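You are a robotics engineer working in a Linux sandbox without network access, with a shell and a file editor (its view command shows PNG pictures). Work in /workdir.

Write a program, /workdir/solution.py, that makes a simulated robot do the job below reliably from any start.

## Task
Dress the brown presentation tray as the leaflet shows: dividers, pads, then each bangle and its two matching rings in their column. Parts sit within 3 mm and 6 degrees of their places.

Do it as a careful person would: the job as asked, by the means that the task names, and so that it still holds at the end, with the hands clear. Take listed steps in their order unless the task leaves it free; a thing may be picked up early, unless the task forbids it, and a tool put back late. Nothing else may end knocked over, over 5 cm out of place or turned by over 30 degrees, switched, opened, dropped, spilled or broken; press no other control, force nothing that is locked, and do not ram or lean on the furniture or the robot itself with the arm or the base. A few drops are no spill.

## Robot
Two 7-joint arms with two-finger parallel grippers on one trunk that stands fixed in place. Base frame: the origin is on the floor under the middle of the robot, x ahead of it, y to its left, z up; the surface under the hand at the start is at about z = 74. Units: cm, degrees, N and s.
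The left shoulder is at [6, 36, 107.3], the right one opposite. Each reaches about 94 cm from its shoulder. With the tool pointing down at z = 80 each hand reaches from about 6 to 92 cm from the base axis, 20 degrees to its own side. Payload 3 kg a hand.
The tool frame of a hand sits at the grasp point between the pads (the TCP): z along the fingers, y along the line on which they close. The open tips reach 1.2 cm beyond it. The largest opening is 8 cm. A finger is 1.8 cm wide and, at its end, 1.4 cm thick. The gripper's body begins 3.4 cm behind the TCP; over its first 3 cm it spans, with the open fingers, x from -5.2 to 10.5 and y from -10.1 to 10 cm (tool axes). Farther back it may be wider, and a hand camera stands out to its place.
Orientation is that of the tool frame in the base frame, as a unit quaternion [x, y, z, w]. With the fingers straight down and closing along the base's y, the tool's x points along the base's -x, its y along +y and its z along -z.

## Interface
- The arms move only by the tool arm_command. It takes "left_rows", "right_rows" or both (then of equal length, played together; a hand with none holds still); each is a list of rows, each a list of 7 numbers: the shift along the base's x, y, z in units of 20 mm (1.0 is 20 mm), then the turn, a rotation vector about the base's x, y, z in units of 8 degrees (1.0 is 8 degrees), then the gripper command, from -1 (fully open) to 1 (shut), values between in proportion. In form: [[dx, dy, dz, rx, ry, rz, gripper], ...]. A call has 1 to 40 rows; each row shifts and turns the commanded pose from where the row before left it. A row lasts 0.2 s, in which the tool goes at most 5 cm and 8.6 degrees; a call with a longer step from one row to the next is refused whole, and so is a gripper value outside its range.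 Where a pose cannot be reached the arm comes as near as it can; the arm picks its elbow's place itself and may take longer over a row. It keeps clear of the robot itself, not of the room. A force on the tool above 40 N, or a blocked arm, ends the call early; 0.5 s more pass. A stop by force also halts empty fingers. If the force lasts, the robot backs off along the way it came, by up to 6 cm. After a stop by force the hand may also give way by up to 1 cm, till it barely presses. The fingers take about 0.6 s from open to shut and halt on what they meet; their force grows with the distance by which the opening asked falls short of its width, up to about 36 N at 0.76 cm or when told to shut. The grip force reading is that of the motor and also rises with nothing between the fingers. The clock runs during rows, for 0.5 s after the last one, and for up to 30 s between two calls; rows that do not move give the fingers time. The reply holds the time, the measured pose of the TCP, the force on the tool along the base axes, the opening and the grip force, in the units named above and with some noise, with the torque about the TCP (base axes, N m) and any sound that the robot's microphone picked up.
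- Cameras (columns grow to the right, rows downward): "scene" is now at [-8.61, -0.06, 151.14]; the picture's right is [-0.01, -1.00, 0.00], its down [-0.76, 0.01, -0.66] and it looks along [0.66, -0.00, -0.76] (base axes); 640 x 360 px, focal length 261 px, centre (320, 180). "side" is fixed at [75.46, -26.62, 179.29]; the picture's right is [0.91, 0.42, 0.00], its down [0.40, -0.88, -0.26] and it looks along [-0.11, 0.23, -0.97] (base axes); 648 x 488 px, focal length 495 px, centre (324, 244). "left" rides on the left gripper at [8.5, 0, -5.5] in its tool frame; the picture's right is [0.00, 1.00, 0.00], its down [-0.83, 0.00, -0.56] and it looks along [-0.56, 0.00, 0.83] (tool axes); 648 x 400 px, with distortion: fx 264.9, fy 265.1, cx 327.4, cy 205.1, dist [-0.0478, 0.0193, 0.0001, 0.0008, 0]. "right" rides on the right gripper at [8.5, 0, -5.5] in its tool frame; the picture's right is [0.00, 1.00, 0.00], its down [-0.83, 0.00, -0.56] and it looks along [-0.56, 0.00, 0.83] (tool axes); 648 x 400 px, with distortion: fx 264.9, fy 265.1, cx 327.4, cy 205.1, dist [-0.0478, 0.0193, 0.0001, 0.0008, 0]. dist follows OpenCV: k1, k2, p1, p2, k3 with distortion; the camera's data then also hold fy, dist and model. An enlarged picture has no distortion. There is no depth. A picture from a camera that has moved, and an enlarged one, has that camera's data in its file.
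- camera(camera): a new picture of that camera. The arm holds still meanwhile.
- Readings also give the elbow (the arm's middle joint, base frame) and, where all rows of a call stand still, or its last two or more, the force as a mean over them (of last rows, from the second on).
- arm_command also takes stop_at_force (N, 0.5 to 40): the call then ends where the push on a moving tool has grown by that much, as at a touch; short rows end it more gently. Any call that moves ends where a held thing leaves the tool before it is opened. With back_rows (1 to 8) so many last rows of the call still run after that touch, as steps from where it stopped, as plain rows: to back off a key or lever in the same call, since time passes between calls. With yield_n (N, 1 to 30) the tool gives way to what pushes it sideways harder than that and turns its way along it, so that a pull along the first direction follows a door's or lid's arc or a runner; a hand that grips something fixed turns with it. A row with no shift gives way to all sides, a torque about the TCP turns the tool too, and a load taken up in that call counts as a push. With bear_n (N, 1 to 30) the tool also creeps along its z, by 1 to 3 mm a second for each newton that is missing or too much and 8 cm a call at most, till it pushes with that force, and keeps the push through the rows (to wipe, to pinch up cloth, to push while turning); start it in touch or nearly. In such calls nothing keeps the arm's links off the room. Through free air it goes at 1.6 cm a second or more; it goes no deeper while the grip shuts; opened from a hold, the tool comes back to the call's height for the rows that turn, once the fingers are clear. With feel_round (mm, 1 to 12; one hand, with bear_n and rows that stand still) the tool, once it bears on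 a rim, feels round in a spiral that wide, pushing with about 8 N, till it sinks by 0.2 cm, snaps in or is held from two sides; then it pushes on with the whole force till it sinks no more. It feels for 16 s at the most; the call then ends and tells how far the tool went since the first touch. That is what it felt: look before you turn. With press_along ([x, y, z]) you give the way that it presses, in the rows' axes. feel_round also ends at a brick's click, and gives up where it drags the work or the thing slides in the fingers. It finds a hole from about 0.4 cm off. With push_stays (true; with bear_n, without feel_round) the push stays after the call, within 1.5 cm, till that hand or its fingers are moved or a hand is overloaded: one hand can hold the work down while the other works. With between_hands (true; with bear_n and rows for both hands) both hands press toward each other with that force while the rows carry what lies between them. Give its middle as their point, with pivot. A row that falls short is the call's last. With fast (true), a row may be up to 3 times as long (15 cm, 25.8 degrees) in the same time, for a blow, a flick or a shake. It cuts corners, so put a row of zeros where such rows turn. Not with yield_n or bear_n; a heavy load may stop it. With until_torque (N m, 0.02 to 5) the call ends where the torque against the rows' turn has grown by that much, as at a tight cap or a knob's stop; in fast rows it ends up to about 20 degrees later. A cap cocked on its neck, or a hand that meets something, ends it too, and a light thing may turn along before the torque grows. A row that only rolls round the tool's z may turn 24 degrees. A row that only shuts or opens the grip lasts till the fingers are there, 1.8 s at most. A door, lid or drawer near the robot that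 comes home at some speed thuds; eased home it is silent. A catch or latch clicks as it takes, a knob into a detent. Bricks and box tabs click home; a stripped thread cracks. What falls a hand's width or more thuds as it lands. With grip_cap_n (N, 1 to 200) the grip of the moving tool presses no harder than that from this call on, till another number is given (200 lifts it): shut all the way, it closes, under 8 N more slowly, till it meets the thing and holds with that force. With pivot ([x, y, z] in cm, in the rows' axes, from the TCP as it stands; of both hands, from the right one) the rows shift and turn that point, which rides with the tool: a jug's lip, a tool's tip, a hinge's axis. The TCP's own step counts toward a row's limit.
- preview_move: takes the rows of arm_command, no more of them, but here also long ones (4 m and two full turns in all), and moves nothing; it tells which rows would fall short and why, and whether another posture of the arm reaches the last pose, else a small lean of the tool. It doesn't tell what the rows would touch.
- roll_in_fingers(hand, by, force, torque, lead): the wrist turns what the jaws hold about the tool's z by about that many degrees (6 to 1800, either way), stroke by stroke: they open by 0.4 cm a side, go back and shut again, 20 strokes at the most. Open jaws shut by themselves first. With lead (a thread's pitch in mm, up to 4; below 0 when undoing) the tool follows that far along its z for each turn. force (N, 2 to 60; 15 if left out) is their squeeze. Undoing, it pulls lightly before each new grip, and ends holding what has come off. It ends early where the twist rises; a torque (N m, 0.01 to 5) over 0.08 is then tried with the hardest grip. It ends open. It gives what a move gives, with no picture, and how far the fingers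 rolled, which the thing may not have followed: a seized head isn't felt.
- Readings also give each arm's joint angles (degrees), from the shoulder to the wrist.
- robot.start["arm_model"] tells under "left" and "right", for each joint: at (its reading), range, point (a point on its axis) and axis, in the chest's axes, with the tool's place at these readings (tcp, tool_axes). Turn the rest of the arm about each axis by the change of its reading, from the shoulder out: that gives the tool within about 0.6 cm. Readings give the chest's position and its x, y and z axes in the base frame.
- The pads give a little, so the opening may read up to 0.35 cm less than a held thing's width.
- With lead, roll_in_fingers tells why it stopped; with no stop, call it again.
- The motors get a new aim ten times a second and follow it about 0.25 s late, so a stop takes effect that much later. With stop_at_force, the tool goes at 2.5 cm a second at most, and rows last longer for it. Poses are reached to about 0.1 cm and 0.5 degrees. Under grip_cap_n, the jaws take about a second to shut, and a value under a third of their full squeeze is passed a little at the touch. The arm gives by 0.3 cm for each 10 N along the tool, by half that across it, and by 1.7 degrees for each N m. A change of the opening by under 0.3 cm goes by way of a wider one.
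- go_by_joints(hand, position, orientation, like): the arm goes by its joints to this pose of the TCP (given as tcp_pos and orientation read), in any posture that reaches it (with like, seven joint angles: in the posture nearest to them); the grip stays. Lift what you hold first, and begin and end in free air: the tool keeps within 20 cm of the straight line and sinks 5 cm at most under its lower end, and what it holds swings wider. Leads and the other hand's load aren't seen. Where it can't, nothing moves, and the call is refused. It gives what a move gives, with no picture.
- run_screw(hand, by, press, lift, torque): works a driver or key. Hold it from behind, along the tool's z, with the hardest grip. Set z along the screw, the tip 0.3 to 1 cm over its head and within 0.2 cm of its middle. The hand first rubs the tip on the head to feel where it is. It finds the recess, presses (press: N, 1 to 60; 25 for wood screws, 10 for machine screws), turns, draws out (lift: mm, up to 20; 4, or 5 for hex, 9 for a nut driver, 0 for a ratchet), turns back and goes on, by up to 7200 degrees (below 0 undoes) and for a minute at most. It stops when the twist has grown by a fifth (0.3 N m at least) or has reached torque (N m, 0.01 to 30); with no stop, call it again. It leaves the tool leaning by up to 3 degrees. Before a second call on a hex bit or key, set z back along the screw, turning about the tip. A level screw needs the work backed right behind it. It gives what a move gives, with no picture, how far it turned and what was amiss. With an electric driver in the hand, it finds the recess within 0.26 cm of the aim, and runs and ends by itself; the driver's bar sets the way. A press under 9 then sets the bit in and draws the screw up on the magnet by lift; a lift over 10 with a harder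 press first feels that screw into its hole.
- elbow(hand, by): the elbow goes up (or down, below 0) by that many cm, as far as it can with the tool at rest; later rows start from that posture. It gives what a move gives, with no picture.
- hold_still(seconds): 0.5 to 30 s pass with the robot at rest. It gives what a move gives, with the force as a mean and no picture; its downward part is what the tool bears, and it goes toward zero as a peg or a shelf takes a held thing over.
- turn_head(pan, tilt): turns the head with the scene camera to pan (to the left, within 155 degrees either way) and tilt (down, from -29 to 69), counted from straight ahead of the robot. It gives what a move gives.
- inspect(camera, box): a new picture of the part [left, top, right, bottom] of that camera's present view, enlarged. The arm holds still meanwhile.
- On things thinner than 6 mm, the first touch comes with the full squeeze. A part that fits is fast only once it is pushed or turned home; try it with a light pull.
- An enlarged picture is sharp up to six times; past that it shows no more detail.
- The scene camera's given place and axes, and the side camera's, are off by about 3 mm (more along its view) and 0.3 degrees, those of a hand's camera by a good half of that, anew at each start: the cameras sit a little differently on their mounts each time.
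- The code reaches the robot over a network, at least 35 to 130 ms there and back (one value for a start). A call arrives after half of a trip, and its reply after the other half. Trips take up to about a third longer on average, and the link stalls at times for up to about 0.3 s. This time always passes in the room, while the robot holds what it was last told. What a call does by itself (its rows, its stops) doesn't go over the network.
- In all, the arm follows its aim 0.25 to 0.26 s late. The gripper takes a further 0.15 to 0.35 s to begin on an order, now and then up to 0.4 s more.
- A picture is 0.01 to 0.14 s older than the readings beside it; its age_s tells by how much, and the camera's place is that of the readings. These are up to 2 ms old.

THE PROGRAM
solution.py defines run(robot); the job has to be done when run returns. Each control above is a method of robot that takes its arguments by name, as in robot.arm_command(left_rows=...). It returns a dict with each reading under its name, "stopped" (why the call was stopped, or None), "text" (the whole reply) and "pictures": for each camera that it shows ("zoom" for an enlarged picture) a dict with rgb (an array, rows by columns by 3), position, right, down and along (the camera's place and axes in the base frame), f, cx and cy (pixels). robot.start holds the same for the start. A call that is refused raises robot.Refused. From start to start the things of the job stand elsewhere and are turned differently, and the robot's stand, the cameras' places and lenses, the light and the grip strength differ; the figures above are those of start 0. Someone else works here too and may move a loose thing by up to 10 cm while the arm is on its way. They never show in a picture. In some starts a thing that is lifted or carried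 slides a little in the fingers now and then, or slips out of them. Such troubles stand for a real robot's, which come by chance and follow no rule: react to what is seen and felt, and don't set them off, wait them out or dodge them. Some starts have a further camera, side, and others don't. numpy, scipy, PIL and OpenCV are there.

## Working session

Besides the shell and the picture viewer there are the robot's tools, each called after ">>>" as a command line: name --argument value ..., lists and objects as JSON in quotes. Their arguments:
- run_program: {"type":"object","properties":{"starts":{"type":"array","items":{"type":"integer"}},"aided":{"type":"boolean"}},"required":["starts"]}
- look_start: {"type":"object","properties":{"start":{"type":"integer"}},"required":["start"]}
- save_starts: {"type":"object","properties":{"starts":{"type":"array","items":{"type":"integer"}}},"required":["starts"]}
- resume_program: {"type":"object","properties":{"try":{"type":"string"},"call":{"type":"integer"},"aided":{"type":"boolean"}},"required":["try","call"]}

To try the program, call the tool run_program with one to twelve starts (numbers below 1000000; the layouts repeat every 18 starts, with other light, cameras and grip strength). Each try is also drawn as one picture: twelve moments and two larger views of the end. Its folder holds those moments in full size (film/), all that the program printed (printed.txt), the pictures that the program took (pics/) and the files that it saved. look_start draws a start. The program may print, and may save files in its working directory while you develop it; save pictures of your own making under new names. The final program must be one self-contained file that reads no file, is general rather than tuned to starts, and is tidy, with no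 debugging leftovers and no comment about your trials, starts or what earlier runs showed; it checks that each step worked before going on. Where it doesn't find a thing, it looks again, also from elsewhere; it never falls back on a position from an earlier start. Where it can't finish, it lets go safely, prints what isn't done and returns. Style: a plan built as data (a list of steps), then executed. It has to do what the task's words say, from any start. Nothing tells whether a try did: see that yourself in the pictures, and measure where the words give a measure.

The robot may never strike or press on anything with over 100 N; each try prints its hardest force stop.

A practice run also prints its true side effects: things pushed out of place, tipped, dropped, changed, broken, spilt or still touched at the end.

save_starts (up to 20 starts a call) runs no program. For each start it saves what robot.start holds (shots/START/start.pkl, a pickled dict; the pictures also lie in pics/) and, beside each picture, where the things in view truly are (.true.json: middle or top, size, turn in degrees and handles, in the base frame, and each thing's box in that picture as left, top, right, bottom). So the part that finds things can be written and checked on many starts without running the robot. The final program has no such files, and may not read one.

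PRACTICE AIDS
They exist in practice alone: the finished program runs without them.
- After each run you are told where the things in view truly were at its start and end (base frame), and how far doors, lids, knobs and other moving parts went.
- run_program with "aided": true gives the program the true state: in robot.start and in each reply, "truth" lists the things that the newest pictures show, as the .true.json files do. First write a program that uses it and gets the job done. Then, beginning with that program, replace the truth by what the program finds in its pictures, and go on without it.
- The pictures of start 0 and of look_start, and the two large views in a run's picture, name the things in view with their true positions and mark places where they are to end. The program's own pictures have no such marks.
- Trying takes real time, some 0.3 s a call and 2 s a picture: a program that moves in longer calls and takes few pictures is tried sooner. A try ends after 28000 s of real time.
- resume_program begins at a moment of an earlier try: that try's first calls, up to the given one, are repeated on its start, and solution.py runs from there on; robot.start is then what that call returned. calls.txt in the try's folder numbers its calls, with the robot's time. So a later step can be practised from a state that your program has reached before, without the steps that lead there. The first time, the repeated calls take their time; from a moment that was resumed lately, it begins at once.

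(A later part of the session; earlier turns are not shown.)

```bash
cd /workdir; cat src/c_vision.py src/d_hand.py
```

```text
# ------------------------------------------------------------------ pictures

def tones(rgb):
    """log(red / green), log(green / blue) and log(green) of each pixel."""
    red, green, blue = np.moveaxis(np.log(np.asarray(rgb, np.float32) + 10), -1, 0)
    return np.stack([red - green, green - blue, green], -1)


def white_of(picture):
    """A camera's colour cast, from the bright part of a wide picture."""
    pixels = np.asarray(picture["rgb"])[::4, ::4].reshape(-1, 3)
    pixels = tones(pixels[pixels.max(1) <= max(250, np.median(pixels.max(1)))])
    return np.median(pixels[pixels[:, 2] >= np.percentile(pixels[:, 2], 85)], 0) * [1, 1, 0]


class View:
    """A picture with its camera and its edges. mount corrects the camera's given place."""

    def __init__(self, picture, mount, white):
        self.rgb = np.asarray(picture["rgb"])
        self.tones = tones(cv2.GaussianBlur(self.rgb, (0, 0), 0.6)) - white
        self.height, self.width = self.rgb.shape[:2]
        axes = np.array([picture["right"], picture["down"], picture["along"]], float).T
        self.given = pose(picture["position"], Rotation.from_matrix(axes).as_matrix())
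        self.pose = nudged(self.given, mount)
        self.focal = np.array([picture["f"], picture.get("fy", picture["f"])], float)
        self.centre = np.array([picture["cx"], picture["cy"]], float) - 0.5
        self.lens = picture.get("dist")
        self.covered = np.zeros((self.height, self.width), np.uint8)
        image = cv2.GaussianBlur(np.log(self.rgb.astype(np.float32) + 50), (0, 0), 0.8)
        gx, gy = cv2.Scharr(image, -1, 1, 0) / 32, cv2.Scharr(image, -1, 0, 1) / 32
        self.tensor = np.dstack([(gx * gx).sum(2), (gx * gy).sum(2), (gy * gy).sum(2)])
        self.faint = max(4 * float(np.median(self.tensor[..., 0] + self.tensor[..., 2])), 0.012 ** 2)
        self.maps = {}

    @property
    def eye(self):
        return self.pose[:3, 3]

    def project(self, points):
        local = (points - self.eye) @ self.pose[:3, :3]
        xy = local[..., :2] / np.maximum(local[..., 2:], 0.5)
        if self.lens is not None:
            k1, k2, p1, p2 = self.lens[:4]
            x, y, rr = xy[..., :1], xy[..., 1:], (xy * xy).sum(-1, keepdims=True)
            xy = xy * (1 + k1 * rr + k2 * rr * rr) + np.concatenate(
                [2 * p1 * x * y + p2 * (rr + 2 * x * x), p1 * (rr + 2 * y * y) + 2 * p2 * x * y], -1)
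        return xy * self.focal + self.centre

    def pixel_size(self, point):
        return max(float((point - self.eye) @ self.pose[:3, 2]), 1.0) / self.focal[0]

    def shows(self, pixels, border=3):
        u, v = np.round(pixels[..., 0]).astype(int), np.round(pixels[..., 1]).astype(int)
        inside = (u >= border) & (u < self.width - border) & (v >= border) & (v < self.height - border)
        return inside & (self.covered[np.clip(v, 0, self.height - 1), np.clip(u, 0, self.width - 1)] == 0)

    def cover(self, points):
        hull = cv2.convexHull(np.clip(self.project(points), -9999, 9999).astype(np.int32))
        cv2.fillConvexPoly(self.covered, hull, 1)

    def tinted(self, colour):
        (a, b), (c, d), _ = TINTS[colour]
        return (self.tones[..., 0] > a) & (self.tones[..., 0] < b) & (self.tones[..., 1] > c) & (self.tones[..., 1] < d)

    def sample(self, image, points, blockers=()):
        """The image's values at those of the points that are in sight."""
        pixels = self.project(points)
        seen = self.shows(pixels)
        for other in blockers:
            seen &= ~other.hides(points, self.eye)
        u, v = np.round(pixels[seen]).astype(int).T
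        return image[v, u]

    @staticmethod
    def energy(tensor, normal_x, normal_y):
        """The squared contrast across an edge, and the same less that along the edge."""
        across = tensor[..., 0] * normal_x ** 2 + 2 * tensor[..., 1] * normal_x * normal_y + tensor[..., 2] * normal_y ** 2
        return across, np.maximum(across - 3 * (tensor[..., 0] + tensor[..., 2] - across), 0)

    def edge_maps(self, slack):
        """For each of twelve directions: how well an edge runs that way within slack pixels."""
        if slack not in self.maps:
            disc = cv2.getStructuringElement(cv2.MORPH_ELLIPSE, (2 * slack + 1, 2 * slack + 1))
            maps = []
            for angle in np.arange(12) * np.pi / 12:
                energy = self.energy(self.tensor, np.float32(np.cos(angle)), np.float32(np.sin(angle)))[1]
                strength = cv2.blur(energy / (energy + np.float32(4 * self.faint)), (3, 3))
                strength = cv2.GaussianBlur(cv2.dilate(strength, disc), (0, 0), 0.5 + slack / 2)
                maps.append(strength - 0.5 * cv2.GaussianBlur(strength, (0, 0), 4 + 3 * slack))
            maps = np.array(maps)
            maps[:, self.covered > 0] = maps[:, 0] = maps[:, -1] = maps[:, :, 0] = maps[:, :, -1] = 0.1
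            self.maps[slack] = maps
        return self.maps[slack]

    def edges_near(self, pixels, normals, reach, keep=5):
        """The offsets and strengths of the best edges along each normal."""
        t = np.arange(-np.ceil(reach) - 1, np.ceil(reach) + 1.1, 0.5)
        q = (pixels[:, None] + t[:, None] * normals[:, None]).astype(np.float32)
        tensor = sum(cv2.remap(self.tensor, q[..., 0] - np.float32(s * normals[:, 1:]), q[..., 1] + np.float32(s * normals[:, :1]),
                               cv2.INTER_CUBIC, borderMode=cv2.BORDER_REPLICATE) for s in (-1, 0, 1)) / 3
        across, energy = self.energy(tensor, normals[:, :1], normals[:, 1:])
        g = np.sqrt(np.maximum(across, 1e-12))
        before, at, after = g[:, :-2], g[:, 1:-1], g[:, 2:]
        strength = energy / (energy + self.faint) * np.sqrt(g / cv2.dilate(g, np.ones((1, 17))))
        strength = strength[:, 1:-1] * ((at > before) & (at >= after) & self.shows(q[:, 1:-1], 1))
        offset = t[1:-1] + 0.25 * np.clip((before - after) / np.minimum(before - 2 * at + after, -1e-9), -2, 2)
        best = np.argsort(-strength, 1)[:, :keep]
        return np.take_along_axis(offset, best, 1), np.take_along_axis(strength, best, 1)

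    def outline(self, shape, T, count, blockers=()):
        """The shape's visible edge points: in its own axes, as pixels, and their normals there."""
        local, along = shape.outline(apply(inverse(T), self.eye), count)
        points = apply(T, local)
        seen = (points - self.eye) @ self.pose[:3, 2] > 1
        for other in blockers:
            seen &= ~other.hides(points, self.eye)
        pixels = self.project(points[seen])
        tangent = unit(self.project(apply(T, local + 1e-3 * along)[seen]) - pixels)
        return local[seen], pixels, tangent[:, ::-1] * [-1, 1]


def search(shape, view, turns, places, step, blockers=(), best=1, apart=2.0):
    """The best poses, as (score, pose), among all the turns at all the places."""
    places = places[view.shows(view.project(places), -40)]
    if not len(places):
        return []
    size = np.linalg.norm(places.mean(0) - view.eye) * 0.25
    cells = np.unique(((places[:, :2] - places[:, :2].min(0)) // size).astype(int) @ [1000, 1], return_inverse=True)[1]
    scores, which = np.full(len(places), -1.0), np.zeros(len(places), int)
    for cell in range(cells.max() + 1):
        members = np.flatnonzero(cells == cell)
        middle = places[members].mean(0)
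        maps = view.edge_maps(int(np.clip(round(0.45 * step / view.pixel_size(middle)), 1, 9)))
        for k, axes in enumerate(turns):
            local, _, normals = view.outline(shape, pose(middle, axes), 64, blockers)
            if len(local) < 8:
                continue
            way = np.round(np.arctan2(normals[:, 1], normals[:, 0]) * 12 / np.pi).astype(int) % 12
            pixels = view.project(places[members, None] + local @ axes.T) + 0.5
            u = np.clip(pixels[..., 0], 0, view.width - 1).astype(int)
            v = np.clip(pixels[..., 1], 0, view.height - 1).astype(int)
            score = maps[way, v, u].mean(1)
            better = score > scores[members]
            scores[members[better]], which[members[better]] = score[better], k
    found = []
    while len(found) < best and scores.max() > 0:
        k = int(scores.argmax())
        found.append((float(scores[k]), pose(places[k], turns[which[k]])))
        scores[np.linalg.norm(places - places[k], axis=1) < apart] = -1
    return found


# quality: the share of the visible edges that the pictures show; seen: the share of them in view
Fit = namedtuple("Fit", "pose quality seen")
Evidence = namedtuple("Evidence", "slope offset strength noise weight")
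CREDIBLE = 0.38


def gather(shape, T, view, spread, blockers=(), count=260, camera=False):
    """Edges near the outline, and how the outline moves with a nudge of T (and of the camera)."""
    local, pixels, normals = view.outline(shape, T, count, blockers)
    shown = view.shows(pixels)
    if shown.sum() < 10:
        return None
    local, pixels, normals = local[shown], pixels[shown], normals[shown]
    moved = [nudged(T, step) for step in 1e-3 * np.eye(6)]
    if camera:
        moved += [view.pose @ inverse(nudged(view.pose, step)) @ T for step in 1e-3 * np.eye(6)]
    slope = np.stack([((view.project(apply(M, local)) - pixels) * normals).sum(1) * 1e3 for M in moved], 1)
    noise = float(np.hypot(0.45, 0.014 / view.pixel_size(apply(T, local.mean(0)))))
    reach = np.clip(2 * np.percentile(np.linalg.norm(slope * spread, axis=1), 90) + 3 * noise, 3, 40)
    offset, strength = view.edges_near(pixels, normals, reach)
    return Evidence(slope, offset, strength, np.full(len(local), noise), np.full(len(local), 50.0 / count))


def settle(evidence, centre, doubt, spread, starts):
    """The step that lays the outline best on the edges, under a prior (centre, doubt)."""
    slope, offset, strength, noise, weight = (np.concatenate(part) for part in zip(*evidence))
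    steps = np.random.default_rng(0).normal(size=(starts, len(centre))) * spread
    steps[0] = 0
    width = max(0.5 * np.median(np.linalg.norm(slope * spread, axis=1) / noise), 1.0)
    pairs = (slope[:, :, None] * slope[:, None]).reshape(len(slope), -1)
    for blur in [*np.geomspace(min(width, 8.0), 1.0, 6), 1.0, 1.0]:
        match = strength * np.exp(-0.125 * (((steps @ slope.T)[..., None] - offset) / (blur * noise)[:, None]) ** 2 * 2)
        target = offset[np.arange(len(offset)), match.argmax(2)]
        pull = match.max(2) * weight / (blur * noise) ** 2
        stiffness = (pull @ pairs).reshape(len(steps), len(centre), -1) + np.diag(doubt ** -2.0)
        steps = np.linalg.solve(stiffness, ((pull * target) @ slope + centre / doubt ** 2)[..., None])[..., 0]
    score = match.max(2) @ weight - 0.25 * (((steps - centre) / doubt) ** 2).sum(1)
    best = int(score.argmax())
    return steps[best], float(match[best].max(1).mean())


def refine(shape, start, views, doubt, blockers=(), spread=None, prior=None):
    """The pose near start that fits the views best. doubt: how far it may be from prior."""
    doubt = np.array(doubt, float)
    spread = doubt if spread is None else np.minimum(spread, doubt)
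    T, quality, seen = start, 0.0, 0.0
    for share, starts in ((1.0, 60), (0.35, 20), (0.05, 1)):
        evidence = [e for e in (gather(shape, T, view, spread * share, blockers) for view in views) if e]
        if not evidence:
            return Fit(T, 0.0, 0.0)
        step, quality = settle(evidence, difference(T, start if prior is None else prior), doubt, spread * share, starts)
        T, seen = nudged(T, step), max(len(e.noise) for e in evidence) / 260
    return Fit(T, quality, seen)


def calibrate(shape, start, views, blockers=()):
    """The pose of a thing at rest, and the camera's mount, from views taken at several poses."""
    T, mount, quality = start, np.zeros(6), 0.0
    doubt = np.array([1, 1, 1, 0.15, 0.15, 3, 0.2, 0.2, 0.2, 0.2, 0.2, 0.2])
    spread = np.array([0.15, 0.15, 0.15, 0.1, 0.1, 0.3, 0.15, 0.15, 0.15, 0.15, 0.15, 0.15])
    for share, starts in ((1.0, 40), (0.5, 20), (0.1, 1), (0.05, 1)):
        for view in views:
            view.pose = nudged(view.given, mount)
        evidence = [e for e in (gather(shape, T, view, spread * share, blockers, camera=True) for view in views) if e]
        if not evidence:
            break
        step, quality = settle(evidence, np.r_[difference(T, start), -mount], doubt, spread * share, starts)
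        T, mount = nudged(T, step[:6]), mount + step[6:]
    return Fit(T, quality, 1.0), mount



def colour_of(thing, view, blockers):
    """The colour that the thing shows, or "" where its surface doesn't look as it should."""
    kind, skin = thing.kind, thing.kind.shape.skin
    radius = np.hypot(skin[:, 0], skin[:, 1])
    if kind is BANGLE_PAD:
        top = view.sample(view.tones[..., 2], apply(thing.pose, skin[(skin[:, 2] > 3.1) & (radius < 2)]), blockers)
        if len(top) > 20 and np.ptp(np.percentile(top, [5, 95])) > 0.13:
            return ""
    points = apply(thing.pose, skin[radius > radius.min() + 0.1] if kind in BANDS else skin)
    points = points[~thing.hides(points, view.eye, -0.03)]
    shares = {}
    for colour in kind.colours:
        mask = view.tinted(colour)
        inside = view.sample(mask, points, blockers)
        shares[colour] = inside.sum() / max(len(inside), 8) / TINTS[colour][2]
        if kind in BANDS:
            around = apply(thing.pose, Lathe.spun((radius.max() + 0.7, 0), np.arange(0, 6.2, 0.2)))
            shares[colour] *= view.sample(mask, around, [thing]).sum() < 12
    colour = max(shares, key=shares.get)
    return colour if shares[colour] > 1 else ""


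def turns_of(kind, any_way):
    """How a thing may lie: as it usually does, or any way that it can come to rest."""
    step = 4 if kind in DIVIDERS else 8
    level = [turn([0, 0, angle]) for angle in np.arange(0, kind.period or 1, step)]
    if not any_way:
        return level
    if kind in DIVIDERS:
        return level + [turn([0, 0, angle]) @ turn([90, 0, 0]) for angle in range(0, 360, step)]
    tilts, ways = ((25, 50, 90), 30) if kind in BANDS else ((20,), 60)
    leans = [turn(turn([0, 0, way]) @ [tilt, 0, 0]) for tilt in tilts for way in range(0, 360, ways)]
    return level + [lean @ axes for lean in leans for axes in level]


def spot(kind, view, places, step, blockers, count, any_way=False, height_doubt=0.8):
    """The things of a kind that the view shows at any of the places, best first."""
    size = float(kind.shape.high[:2].max())
    reach = int(min(size, 3.5 if kind in BANDS else 1.5) / view.pixel_size(places.mean(0))) + 1
    tinted = np.any([view.tinted(colour) for colour in kind.colours], 0).astype(np.uint8)
    near = cv2.dilate(cv2.medianBlur(tinted, 3), np.ones((2 * reach + 1, 2 * reach + 1), np.uint8))
    places = places[view.shows(view.project(places))]
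    places = places[view.sample(near, places) > 0]
    for other in blockers:
        if other.kind is LEAFLET:
            places = places[~other.hides(places, view.eye, 0.5 * min(size, 3.5))]
    lean = 3 if kind in DIVIDERS else 8
    found = []
    for _, T in search(kind.shape, view, turns_of(kind, any_way), places, step, blockers, count, min(size, 2.0)):
        fit = refine(kind.shape, T, [view], (0.6, 0.6, height_doubt, lean, lean, 4), blockers)
        thing = Thing(kind, fit.pose, quality=fit.quality * min(1.0, fit.seen / 0.5))
        if thing.quality > CREDIBLE - 0.08 * (kind in BANDS) and not any(clash(thing, other) for other in blockers):
            thing.colour = colour_of(thing, view, blockers)
        if thing.colour:
            found.append(thing)
    return sorted(found, key=lambda thing: -thing.quality)


def clash(a, b):
    """Whether a sighting claims the room of another thing."""
    if np.linalg.norm(a.place - b.place) > 35:
        return False
    if b.kind is LEAFLET:
        return b.holds(a.points).any()
    if b.kind is TRAY:
        return a.kind in DIVIDERS and b.holds(a.points, 0.5).mean() > 0.45 and tilt_of(a.pose) < 45
    margin = 0.5 if a.kind in DIVIDERS and b.kind in DIVIDERS else 0.1
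    return max(a.holds(b.points, margin).mean(), b.holds(a.points, margin).mean()) > 0.15


# ------------------------------------------------------------------ the hands
# A hand's pose has its origin at the TCP, z back along the fingers, y along the line on which they
# close and x away from the camera.

FLIP = np.diag([-1.0, 1.0, -1.0])
UP = np.array([0.0, 0.0, 1.0])
CAMERA, SIGHT = np.array([-8.5, 0.0, 5.5]), np.array([0.56, 0.0, -0.83])
TIPS, WIDEST, FULL_STRETCH = 1.2, 8.0, 71.2
BODY = [Box((-2.6, 2.6), (-10.2, 10.2), (3.5, 12)), Box((-11, -2), (-1.6, 1.6), (5, 10.5)),
        Box((2, 5.4), (-4, 4), (4.5, 8.5)), Box((-7.5, 7.5), (-7.5, 7.5), (11, 26))]


class Trouble(Exception):
    """Something didn't go as planned."""


def finger(opening, side):
    pieces = ((0.0, 1.45, (-TIPS, 0.8)), (0.4, 2.05, (0.8, 2.1)), (0.0, 2.65, (2.1, 3.5)))
    return [Box((-0.9, 0.9), (side * (opening / 2 + a), side * (opening / 2 + b)), z) for a, b, z in pieces]


def corners_of(boxes, margin=0.0):
    return np.vstack([grid(*zip(box.low - margin, box.high + margin)) for box in boxes])


class Hand:
    def __init__(self, robot, side):
        self.robot, self.side, self.sign = robot, side, 1 if side == "left" else -1
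        self.shoulder = np.array(robot.start["chest position"]) + [6, 36 * self.sign, 0]
        self.home = pose(self.shoulder + [34, 6 * self.sign, 3])
        self.white = white_of(robot.start["pictures"][side])
        self.mount = np.zeros(6)
        self.tray = None
        self.read(robot.start)
        self.aim, self.opening = self.pose, min(self.width, WIDEST)

    def read(self, reply):
        axes = Rotation.from_quat(reply[self.side + "_orientation"]).as_matrix()
        self.pose = pose(reply[self.side + "_tcp_pos"], axes @ FLIP)
        self.width = reply[self.side + "_width"]
        self.force = np.array(reply[self.side + "_contact_force"])
        self.moment = np.array(reply[self.side + "_moment"])

    @property
    def place(self):
        return self.pose[:3, 3]

    # What the arm can do.

    def bearing(self, point):
        return float(np.degrees(np.arctan2(point[1] - self.shoulder[1], point[0] - self.shoulder[0])))

    def twist(self, H):
        """The last joint's angle from the middle of its range."""
        return wrapped(yaw_of(H) - self.bearing(H[:3, 3]) + 45 * self.sign)

    def heading(self, H):
        """The yaw, counted the way that the last joint has to turn."""
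        return self.twist(H) + self.bearing(H[:3, 3]) - 45 * self.sign

    def stretch(self, H):
        """The distance from the shoulder to the wrist."""
        flange = H[:3, 3] + 20.7 * H[:3, 2] - self.shoulder
        along = flange @ H[:3, 2]
        return float(np.hypot(along, np.linalg.norm(flange - along * H[:3, 2]) - 8.8))

    def reaches(self, H):
        return 22 < self.stretch(H) < FULL_STRETCH and abs(self.twist(H)) < 145

    def path(self, A, B, stride):
        """The poses after A up to B, a row apart."""
        yaws = np.array([self.heading(A), self.heading(B)])
        tilts = np.array([turn_vector(H[:3, :3] @ turn([0, 0, -yaw])) for H, yaw in zip((A, B), yaws)])
        angle = np.hypot(np.ptp(yaws), np.linalg.norm(tilts[1] - tilts[0]))
        count = int(max(np.linalg.norm(B[:3, 3] - A[:3, 3]) / stride, angle / 7.5)) + 1
        shares = [np.array([1 - k / count, k / count]) for k in range(1, count + 1)]
        return [pose(s @ [A[:3, 3], B[:3, 3]], turn(s @ tilts) @ turn([0, 0, s @ yaws])) for s in shares]

    def rows(self, poses):
        grip = float(np.clip(1 - 2 * self.opening / WIDEST, -1, 1))
        return [[*map(float, (B[:3, 3] - A[:3, 3]) / 2), *map(float, turn_vector(B[:3, :3] @ A[:3, :3].T) / 8), grip]
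                for A, B in zip(poses, poses[1:])]

    def can_follow(self, targets):
        poses = [self.aim]
        for target in targets:
            poses += self.path(poses[-1], target, 100)[::-8][::-1]
        try:
            reply = self.robot.preview_move(**{self.side + "_rows": self.rows(poses)})
        except self.robot.Refused:
            return True
        return "fall short" not in reply["text"]

    # Moves.

    def play(self, poses, **options):
        """Runs the poses as rows, and keeps track of the pose that the arm is aiming at."""
        reply = self.robot.arm_command(**{self.side + "_rows": self.rows([self.aim] + poses)}, **options)
        self.read(reply)
        start, self.aim = self.aim, poses[-1]
        if reply["stopped"] or "bear_n" in options:
            self.aim = self.pose
            return reply["stopped"]
        error = difference(self.aim, self.pose)
        if np.linalg.norm(error[:3]) > 0.7 or np.linalg.norm(error[3:]) > 3:
            self.aim = self.pose
            raise Trouble(f"the {self.side} arm fell short")
        if np.linalg.norm(difference(start, self.aim)[:3]) > 1 and np.linalg.norm(self.force) < 2.5:
            self.aim = nudged(self.aim, 0.3 * error)
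        return None

    def go(self, *targets, stride=3.5, rest=0):
        """Moves through free air."""
        poses = []
        for target in targets:
            poses += self.path(poses[-1] if poses else self.aim, target, stride)
        poses += poses[-1:] * rest
        for first in range(0, len(poses), 40):
            stopped = self.play(poses[first:first + 40])
            if stopped:
                raise Trouble(stopped.split(";")[0])

    def feel(self, target, force=4.0):
        """Moves slowly to the target, or till it touches something. Tells whether it did."""
        start = self.aim
        stride = max(0.25, np.linalg.norm(target[:3, 3] - start[:3, 3]) / 30)
        stopped = self.play(self.path(start, target, stride)[:39] + [target], stop_at_force=force)
        if stopped:
            way = target[:3, 3] - start[:3, 3]
            share = np.clip((self.place - start[:3, 3]) @ way / (way @ way + 1e-9), 0, 1)
            on_line = nudged(start, share * difference(start, target))
            if np.linalg.norm(on_line[:3, 3] - self.place) < 0.4:
                self.aim = on_line
        return bool(stopped)

    def grip(self, opening, **options):
        self.opening = opening
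        self.play([self.aim], **options)

    def look(self):
        """A picture from the hand's camera, with the fingers masked."""
        view = View(self.robot.camera(camera=self.side)["pictures"][self.side], self.mount, self.white)
        for side in (-1, 1):
            view.cover(apply(self.pose, corners_of(finger(self.width, side), 0.1)))
        return view
```

```bash
cd /workdir; cat src/e_bench.py src/f_planner.py
```

```text
# ------------------------------------------------------------------ what is known about the bench

WORK_AREA = ((-34, 28), (-48, 54))      # where things are looked for, in the tray's axes
HAND_ROOM = (47, 60)                    # to either side of the tray: where hands prefer to stay, and have to


class Bench:
    def __init__(self, robot, plan):
        self.robot, self.plan = robot, plan
        self.white, self.mount = white_of(robot.start["pictures"]["scene"]), np.zeros(6)
        self.tray = self.mat = self.leaflet = None
        self.loose, self.placed = [], {}

    def things(self, but=None):
        everything = [self.tray, self.mat, self.leaflet, *self.placed.values(), *self.loose]
        return [thing for thing in everything if thing and thing is not but]

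    def blockers(self, but=None):
        return [thing for thing in self.things(but) if thing is not self.mat]

    @property
    def table(self):
        return self.tray.place[2] - FLOOR - MAT_THICKNESS

    def places(self, xs, ys, step, lift=0.0):
        """A grid in the tray's axes, laid on the table, the mat and the tray's floor."""
        points = apply(self.tray.pose, grid(span(*xs, step), span(*ys, step), [-FLOOR / 2]))
        in_tray = self.tray.holds(points)
        points[:, 2] = self.table + MAT_THICKNESS / 2
        on_mat = self.mat.holds(points) if self.mat else 0.5
        points[:, 2] = self.table + MAT_THICKNESS * on_mat + FLOOR * in_tray + lift
        return points

    def places_near(self, point, radius, step, lift):
        x, y, _ = apply(inverse(self.tray.pose), point)
        return self.places((x - radius, x + radius), (y - radius, y + radius), step, lift)

    # The scene camera.

    def overview(self):
        return View(self.robot.camera(camera="scene")["pictures"]["scene"], self.mount, self.white)

    def zoom(self, overview, points):
        pixels = overview.project(points)
        low = np.clip(pixels.min(0) - 3, 0, [overview.width - 24, overview.height - 24])
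        high = np.clip(pixels.max(0) + 3, low + 24, [overview.width, overview.height])
        reply = self.robot.inspect(camera="scene", box=[int(v) for v in (*low, *high)])
        return View(reply["pictures"]["zoom"], self.mount, self.white)

    def find_tray(self):
        """Looks for the tray, turning the head if need be."""
        self.mount = np.zeros(6)
        floor = TABLE_Z + MAT_THICKNESS + FLOOR
        turns = [turn([0, 0, angle]) for angle in range(-45, 46, 3)]
        for head in (None, (0, 50), (25, 45), (-25, 45)):
            if head:
                self.robot.turn_head(pan=head[0], tilt=head[1])
            overview = self.overview()
            places = grid(span(35, 95, 0.6), span(-35, 35, 0.6), [floor])
            for _, rough in search(TRAY.shape, overview, turns, places, 0.6, best=3, apart=4):
                view = self.zoom(overview, apply(rough, TRAY.shape.corners * [1.8, 1.5, 1]))
                near = rough[:3, 3] + grid(span(-3, 3, 0.2), span(-3, 3, 0.2), [0])
                close = [turn([0, 0, yaw_of(rough) + angle]) for angle in range(-4, 5, 2)]
                for _, T in search(TRAY.shape, view, close, near, 0.2):
                    fit = refine(TRAY.shape, T, [view], (0.4, 0.4, 0.02, 0.05, 0.05, 1.5), self.placed.values())
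                    if fit.quality > 0.45:
                        self.tray = Thing(TRAY, fit.pose)
                        self.find_furniture(overview)
                        return overview
        raise Trouble("the tray isn't to be seen")

    def find_furniture(self, view):
        """The mat and the leaflet, which the hands have to keep clear of."""
        def best(kind, turns, xs, doubt):
            places = apply(self.tray.pose, grid(span(*xs, 0.5), span(-16, 16, 0.5), [-FLOOR - MAT_THICKNESS]))
            for _, T in search(kind.shape, view, [self.tray.pose[:3, :3] @ axes for axes in turns], places, 0.5):
                fit = refine(kind.shape, T, [view], doubt)
                return Thing(kind, fit.pose) if fit.quality > CREDIBLE else None

        self.mat = best(MAT, [np.eye(3)], (-8, 6), (0.5, 0.5, 0.05, 0.05, 0.05, 0.5))
        leans = [turn([0, 0, yaw]) @ turn([0, lean, 0]) for yaw in range(-12, 13, 3) for lean in range(17, 36, 3)]
        self.leaflet = best(LEAFLET, leans, (9, 32), (0.7, 0.5, 0.05, 0.3, 2, 2))

    def correct(self, tray, overview):
        """Moves what the scene camera has found, and its mount, to agree with a closer look at the tray."""
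        shift = pose(tray[:3, 3] - self.tray.place)
        self.mount = difference(overview.given, shift @ overview.pose)
        for thing in (self.mat, self.leaflet):
            if thing:
                thing.pose = shift @ thing.pose
        self.tray.pose = tray

    def survey(self, kinds, any_way=False):
        """Finds the loose things of these kinds in enlarged pictures of the work area."""
        self.loose = [thing for thing in self.loose if thing.kind not in kinds]
        overview, found = self.overview(), []
        xs, ys = (np.linspace(*limits, count + 1) for limits, count in zip(WORK_AREA, (2, 3)))
        for x, y in itertools.product(zip(xs, xs[1:]), zip(ys, ys[1:])):
            view = self.zoom(overview, apply(self.tray.pose, grid(x + np.array([-5, 8]), y + np.array([-9, 9]), [-1.5])))
            for kind in kinds:
                step = 0.25 if kind is RING else 0.4
                places = self.places(x, y, step, kind.rest + (0.7 if kind is RING else 0))
                found += spot(kind, view, places, step, self.blockers(), 9 if kind is RING else 5, any_way, 0.25)
        self.take_in(found)

    def take_in(self, found):
        """Keeps the best sightings that are still wanted and leave room for each other."""
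        for thing in sorted(found, key=lambda thing: -thing.quality):
            if self.missing(thing.kind, thing.colour) > 0 and not any(clash(thing, other) for other in self.loose):
                self.loose.append(thing)

    def matching(self, kind, colour):
        return [thing for thing in self.loose if thing.kind is kind and thing.colour == colour]

    def missing(self, kind, colour):
        wanted = [step for step in self.plan if step.kind is kind and step.colour == colour and step.name not in self.placed]
        return len(wanted) - len(self.matching(kind, colour))

    # Room for a hand.

    def points_near(self, point, but=None, radius=19.0):
        points = np.vstack([thing.points for thing in self.things(but)])
        distance = np.linalg.norm(points[:, :2] - point[:2], axis=1)
        return points[(distance < 9) | ((distance < radius) & (points[:, 2] > point[2] + 0.5))]

    def crowding(self, H, opening, points):
        """How far a hand at H comes into the room that it should leave to the things and the table."""
        boxes = finger(opening, -1) + finger(opening, 1) + BODY
        margins = np.array([0.2] * 6 + [0.8, 1.5, 1.0, 1.5])
        low, high = np.array([box.low for box in boxes]), np.array([box.high for box in boxes])
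        local = apply(inverse(H), points)[:, None]
        gaps = np.maximum(low - local, local - high).max(2).min(0, initial=9.0)
        corners = apply(H, np.where(grid(*[[0, 1]] * 3)[:, None], high, low))
        gaps = np.minimum(gaps, corners[..., 2].min(0) - self.table)
        aside = np.abs(apply(inverse(self.tray.pose), corners)[..., 1]).max()
        return np.maximum(margins - gaps, 0).sum() + 0.02 * max(aside - HAND_ROOM[0], 0) + max(aside - HAND_ROOM[1], 0)


# ------------------------------------------------------------------ how to take a thing and put it down

# frame: the hand in the thing's axes; taking: the same, with a roll that the thing follows when gripped;
# width: of what is between the fingers; wide, slack: the opening before gripping and after letting go
Grasp = namedtuple("Grasp", "frame taking width wide slack cost")
Move = namedtuple("Move", "cost hand grasp pick put")

# Each hold: the middle of the contact, the hand's yaw and how far the tips reach below the contact.
HOLDS = {LONG.name: ([((0, 0, 1.7), 0, 0.8)], 0.3, 1.9, 1.3),
         SHORT.name: ([((-2.0, 0, 1.7), 0, 0.8)], 0.3, 1.9, 1.3),
         BANGLE_PAD.name: ([((0, 0, 2.3), 45, 0.6)], 5.0, 7.0, 5.45),
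         RING_PAD.name: ([((0, PEG_OFFSET, 2.3), yaw, 0.8) for yaw in (90, -90)], 1.5, 3.6, 2.4),
         BANGLE.name: ([((0, 0, 0), 0, 0.45)], 6.6, 8.0, 7.3),
         RING.name: ([((0, 0, 0), 0, 0.5)], 2.42, 3.6, 3.1)}

# How far over its place a thing is let go, because the fingers find no room lower down.
DROP = {BANGLE.name: 1.2, RING.name: 0.15}


def grasps(kind):
    holds, width, wide, slack = HOLDS[kind.name]
    rolls = (0, -4, 4, -8, 8) if kind in DIVIDERS else (0,)
    for (contact, yaw, depth), lean, roll in itertools.product(holds, (0, -8, 8, -16, 16, -24, 24, -32, 32), rolls):
        at, fingers = pose(contact, yaw=yaw), pose(axes=turn([0, lean, 0])) @ pose([0, 0, TIPS - depth])
        cost = abs(lean) * (0.2 if kind is BANGLE_PAD else 0.1) + 0.6 * abs(roll)
        yield Grasp(at @ fingers, at @ pose(axes=turn([roll, 0, 0])) @ fingers, width, wide, slack, cost)


class Planner:
    def __init__(self, bench, hands):
        self.bench, self.hands = bench, hands
        self.blocked = []

    def pose_cost(self, hand, H, opening, points):
        if not hand.reaches(H):
            return np.inf
        failed = sum(np.linalg.norm(H[:3, 3] - B[:3, 3]) < 2.5 and abs(wrapped(yaw_of(H) - yaw_of(B), 180)) < 25
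                     for B in self.blocked)
        return (10 * self.bench.crowding(H, opening, points) + 3 * failed + 0.3 * max(hand.stretch(H) - 68, 0)
                + (hand.twist(H) / 150) ** 4 + 0.01 * abs(H[1, 3] - hand.shoulder[1]))

    def moves(self, thing, goal):
        """The ways to bring the thing to the goal in one go, best first."""
        kind = thing.kind
        release = shifted(goal, UP * DROP.get(kind.name, 0))
        here, there = (self.bench.points_near(T[:3, 3], thing) for T in (thing.pose, goal))
        moves = []
        for grasp, hand in itertools.product(sorted(grasps(kind), key=lambda grasp: grasp.cost), self.hands):
            if len(moves) > 3 and grasp.cost > sorted(move.cost for move in moves)[3]:
                break
            picks = [(self.pose_cost(hand, T @ grasp.taking, grasp.wide, here), T @ grasp.taking) for T in copies(kind, thing.pose)]
            if min(cost for cost, _ in picks) == np.inf:
                continue
            puts = [(self.pose_cost(hand, T @ grasp.frame, grasp.slack, there), T @ grasp.frame) for T in copies(kind, release)]
            for (a, pick), (b, put) in itertools.product(picks, puts):
                if a + b < np.inf:
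                    turning = abs(hand.heading(pick) - hand.heading(put)) + abs(hand.heading(pick) - hand.heading(hand.aim)) / 2
                    moves.append(Move(grasp.cost + a + b + 0.003 * turning, hand, grasp, pick, put))
        return sorted(moves, key=lambda move: move.cost)

    def free_spots(self, thing):
        """Level places with room all round, near the tray's front."""
        bench, spots = self.bench, []
        others = np.vstack([other.points for other in bench.things(thing) if other is not bench.mat])
        size = np.linalg.norm(thing.kind.shape.high[:2])
        for place in bench.places((-30, -12), (-18, 18), 3, thing.kind.rest):
            level = np.ptp(bench.places_near(place, size + 1.5, 1, 0)[:, 2]) < 0.3
            if level and np.linalg.norm(others[:, :2] - place[:2], axis=1).min() > size + 3.5:
                spots.append(pose(place, bench.tray.pose[:3, :3]))
        return sorted(spots, key=lambda T: np.linalg.norm(T[:3, 3] - bench.tray.place))

    def first_leg(self, thing, goal):
        """The best moves, and their end: the goal, or a free spot from which the thing is better taken there."""
        direct = self.moves(thing, goal)
        if thing.kind in DIVIDERS or (direct and direct[0].grasp.cost < 2):
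            return direct, goal
        for spot in self.free_spots(thing)[:1]:
            start, first = thing.pose, self.moves(thing, spot)
            thing.pose = spot
            second = self.moves(thing, goal)
            thing.pose = start
            if first and second and (not direct or first[0].cost + second[0].cost + 1 < direct[0].cost):
                return first, spot
        return direct, goal

    def viewpoint(self, hand, target, distance, yaw=0.0, least_lean=0):
        """A free pose from which the hand's camera looks at the target, or None."""
        bearing = hand.bearing(target)
        points = self.bench.points_near(target, radius=35)
        for lean, extra in itertools.product(range(least_lean, 50, 8), (0, -30, 30)):
            axes = turn([0, 0, bearing]) @ turn([0, -lean, 0]) @ turn([0, 0, yaw + extra])
            H = pose(target - axes @ (CAMERA + distance * SIGHT), axes)
            if hand.reaches(H) and self.bench.crowding(H, WIDEST, points) < 0.3:
                return H
        return None

    def route(self, hand, target, height, carried=None):
        """Waypoints to the target: up to the height, across, round the leaflet if need be, and down."""
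        start, end = (shifted(H, UP * max(height - H[2, 3], 0)) for H in (hand.aim, target))
        points = self.bench.leaflet.points if self.bench.leaflet else np.zeros((0, 3))
        back = -12 * self.bench.tray.pose[:3, 0]
        routes = [[start, *before, *after, end] for before in ([], [shifted(start, back)]) for after in ([], [shifted(end, back)])]

        def cost(route):
            poses = [H for A, B in zip(route, route[1:]) for H in hand.path(A, B, 3)]
            return (max(self.bench.crowding(H, hand.opening, points) for H in poses) + 0.1 * len(route)
                    + max(max(hand.stretch(H) for H in poses) - FULL_STRETCH, 0))

        waypoints = [hand.aim] + min(routes, key=cost) + [target]
        return [B for A, B in zip(waypoints, waypoints[1:]) if not np.allclose(A, B, atol=0.02)] or [target]
```

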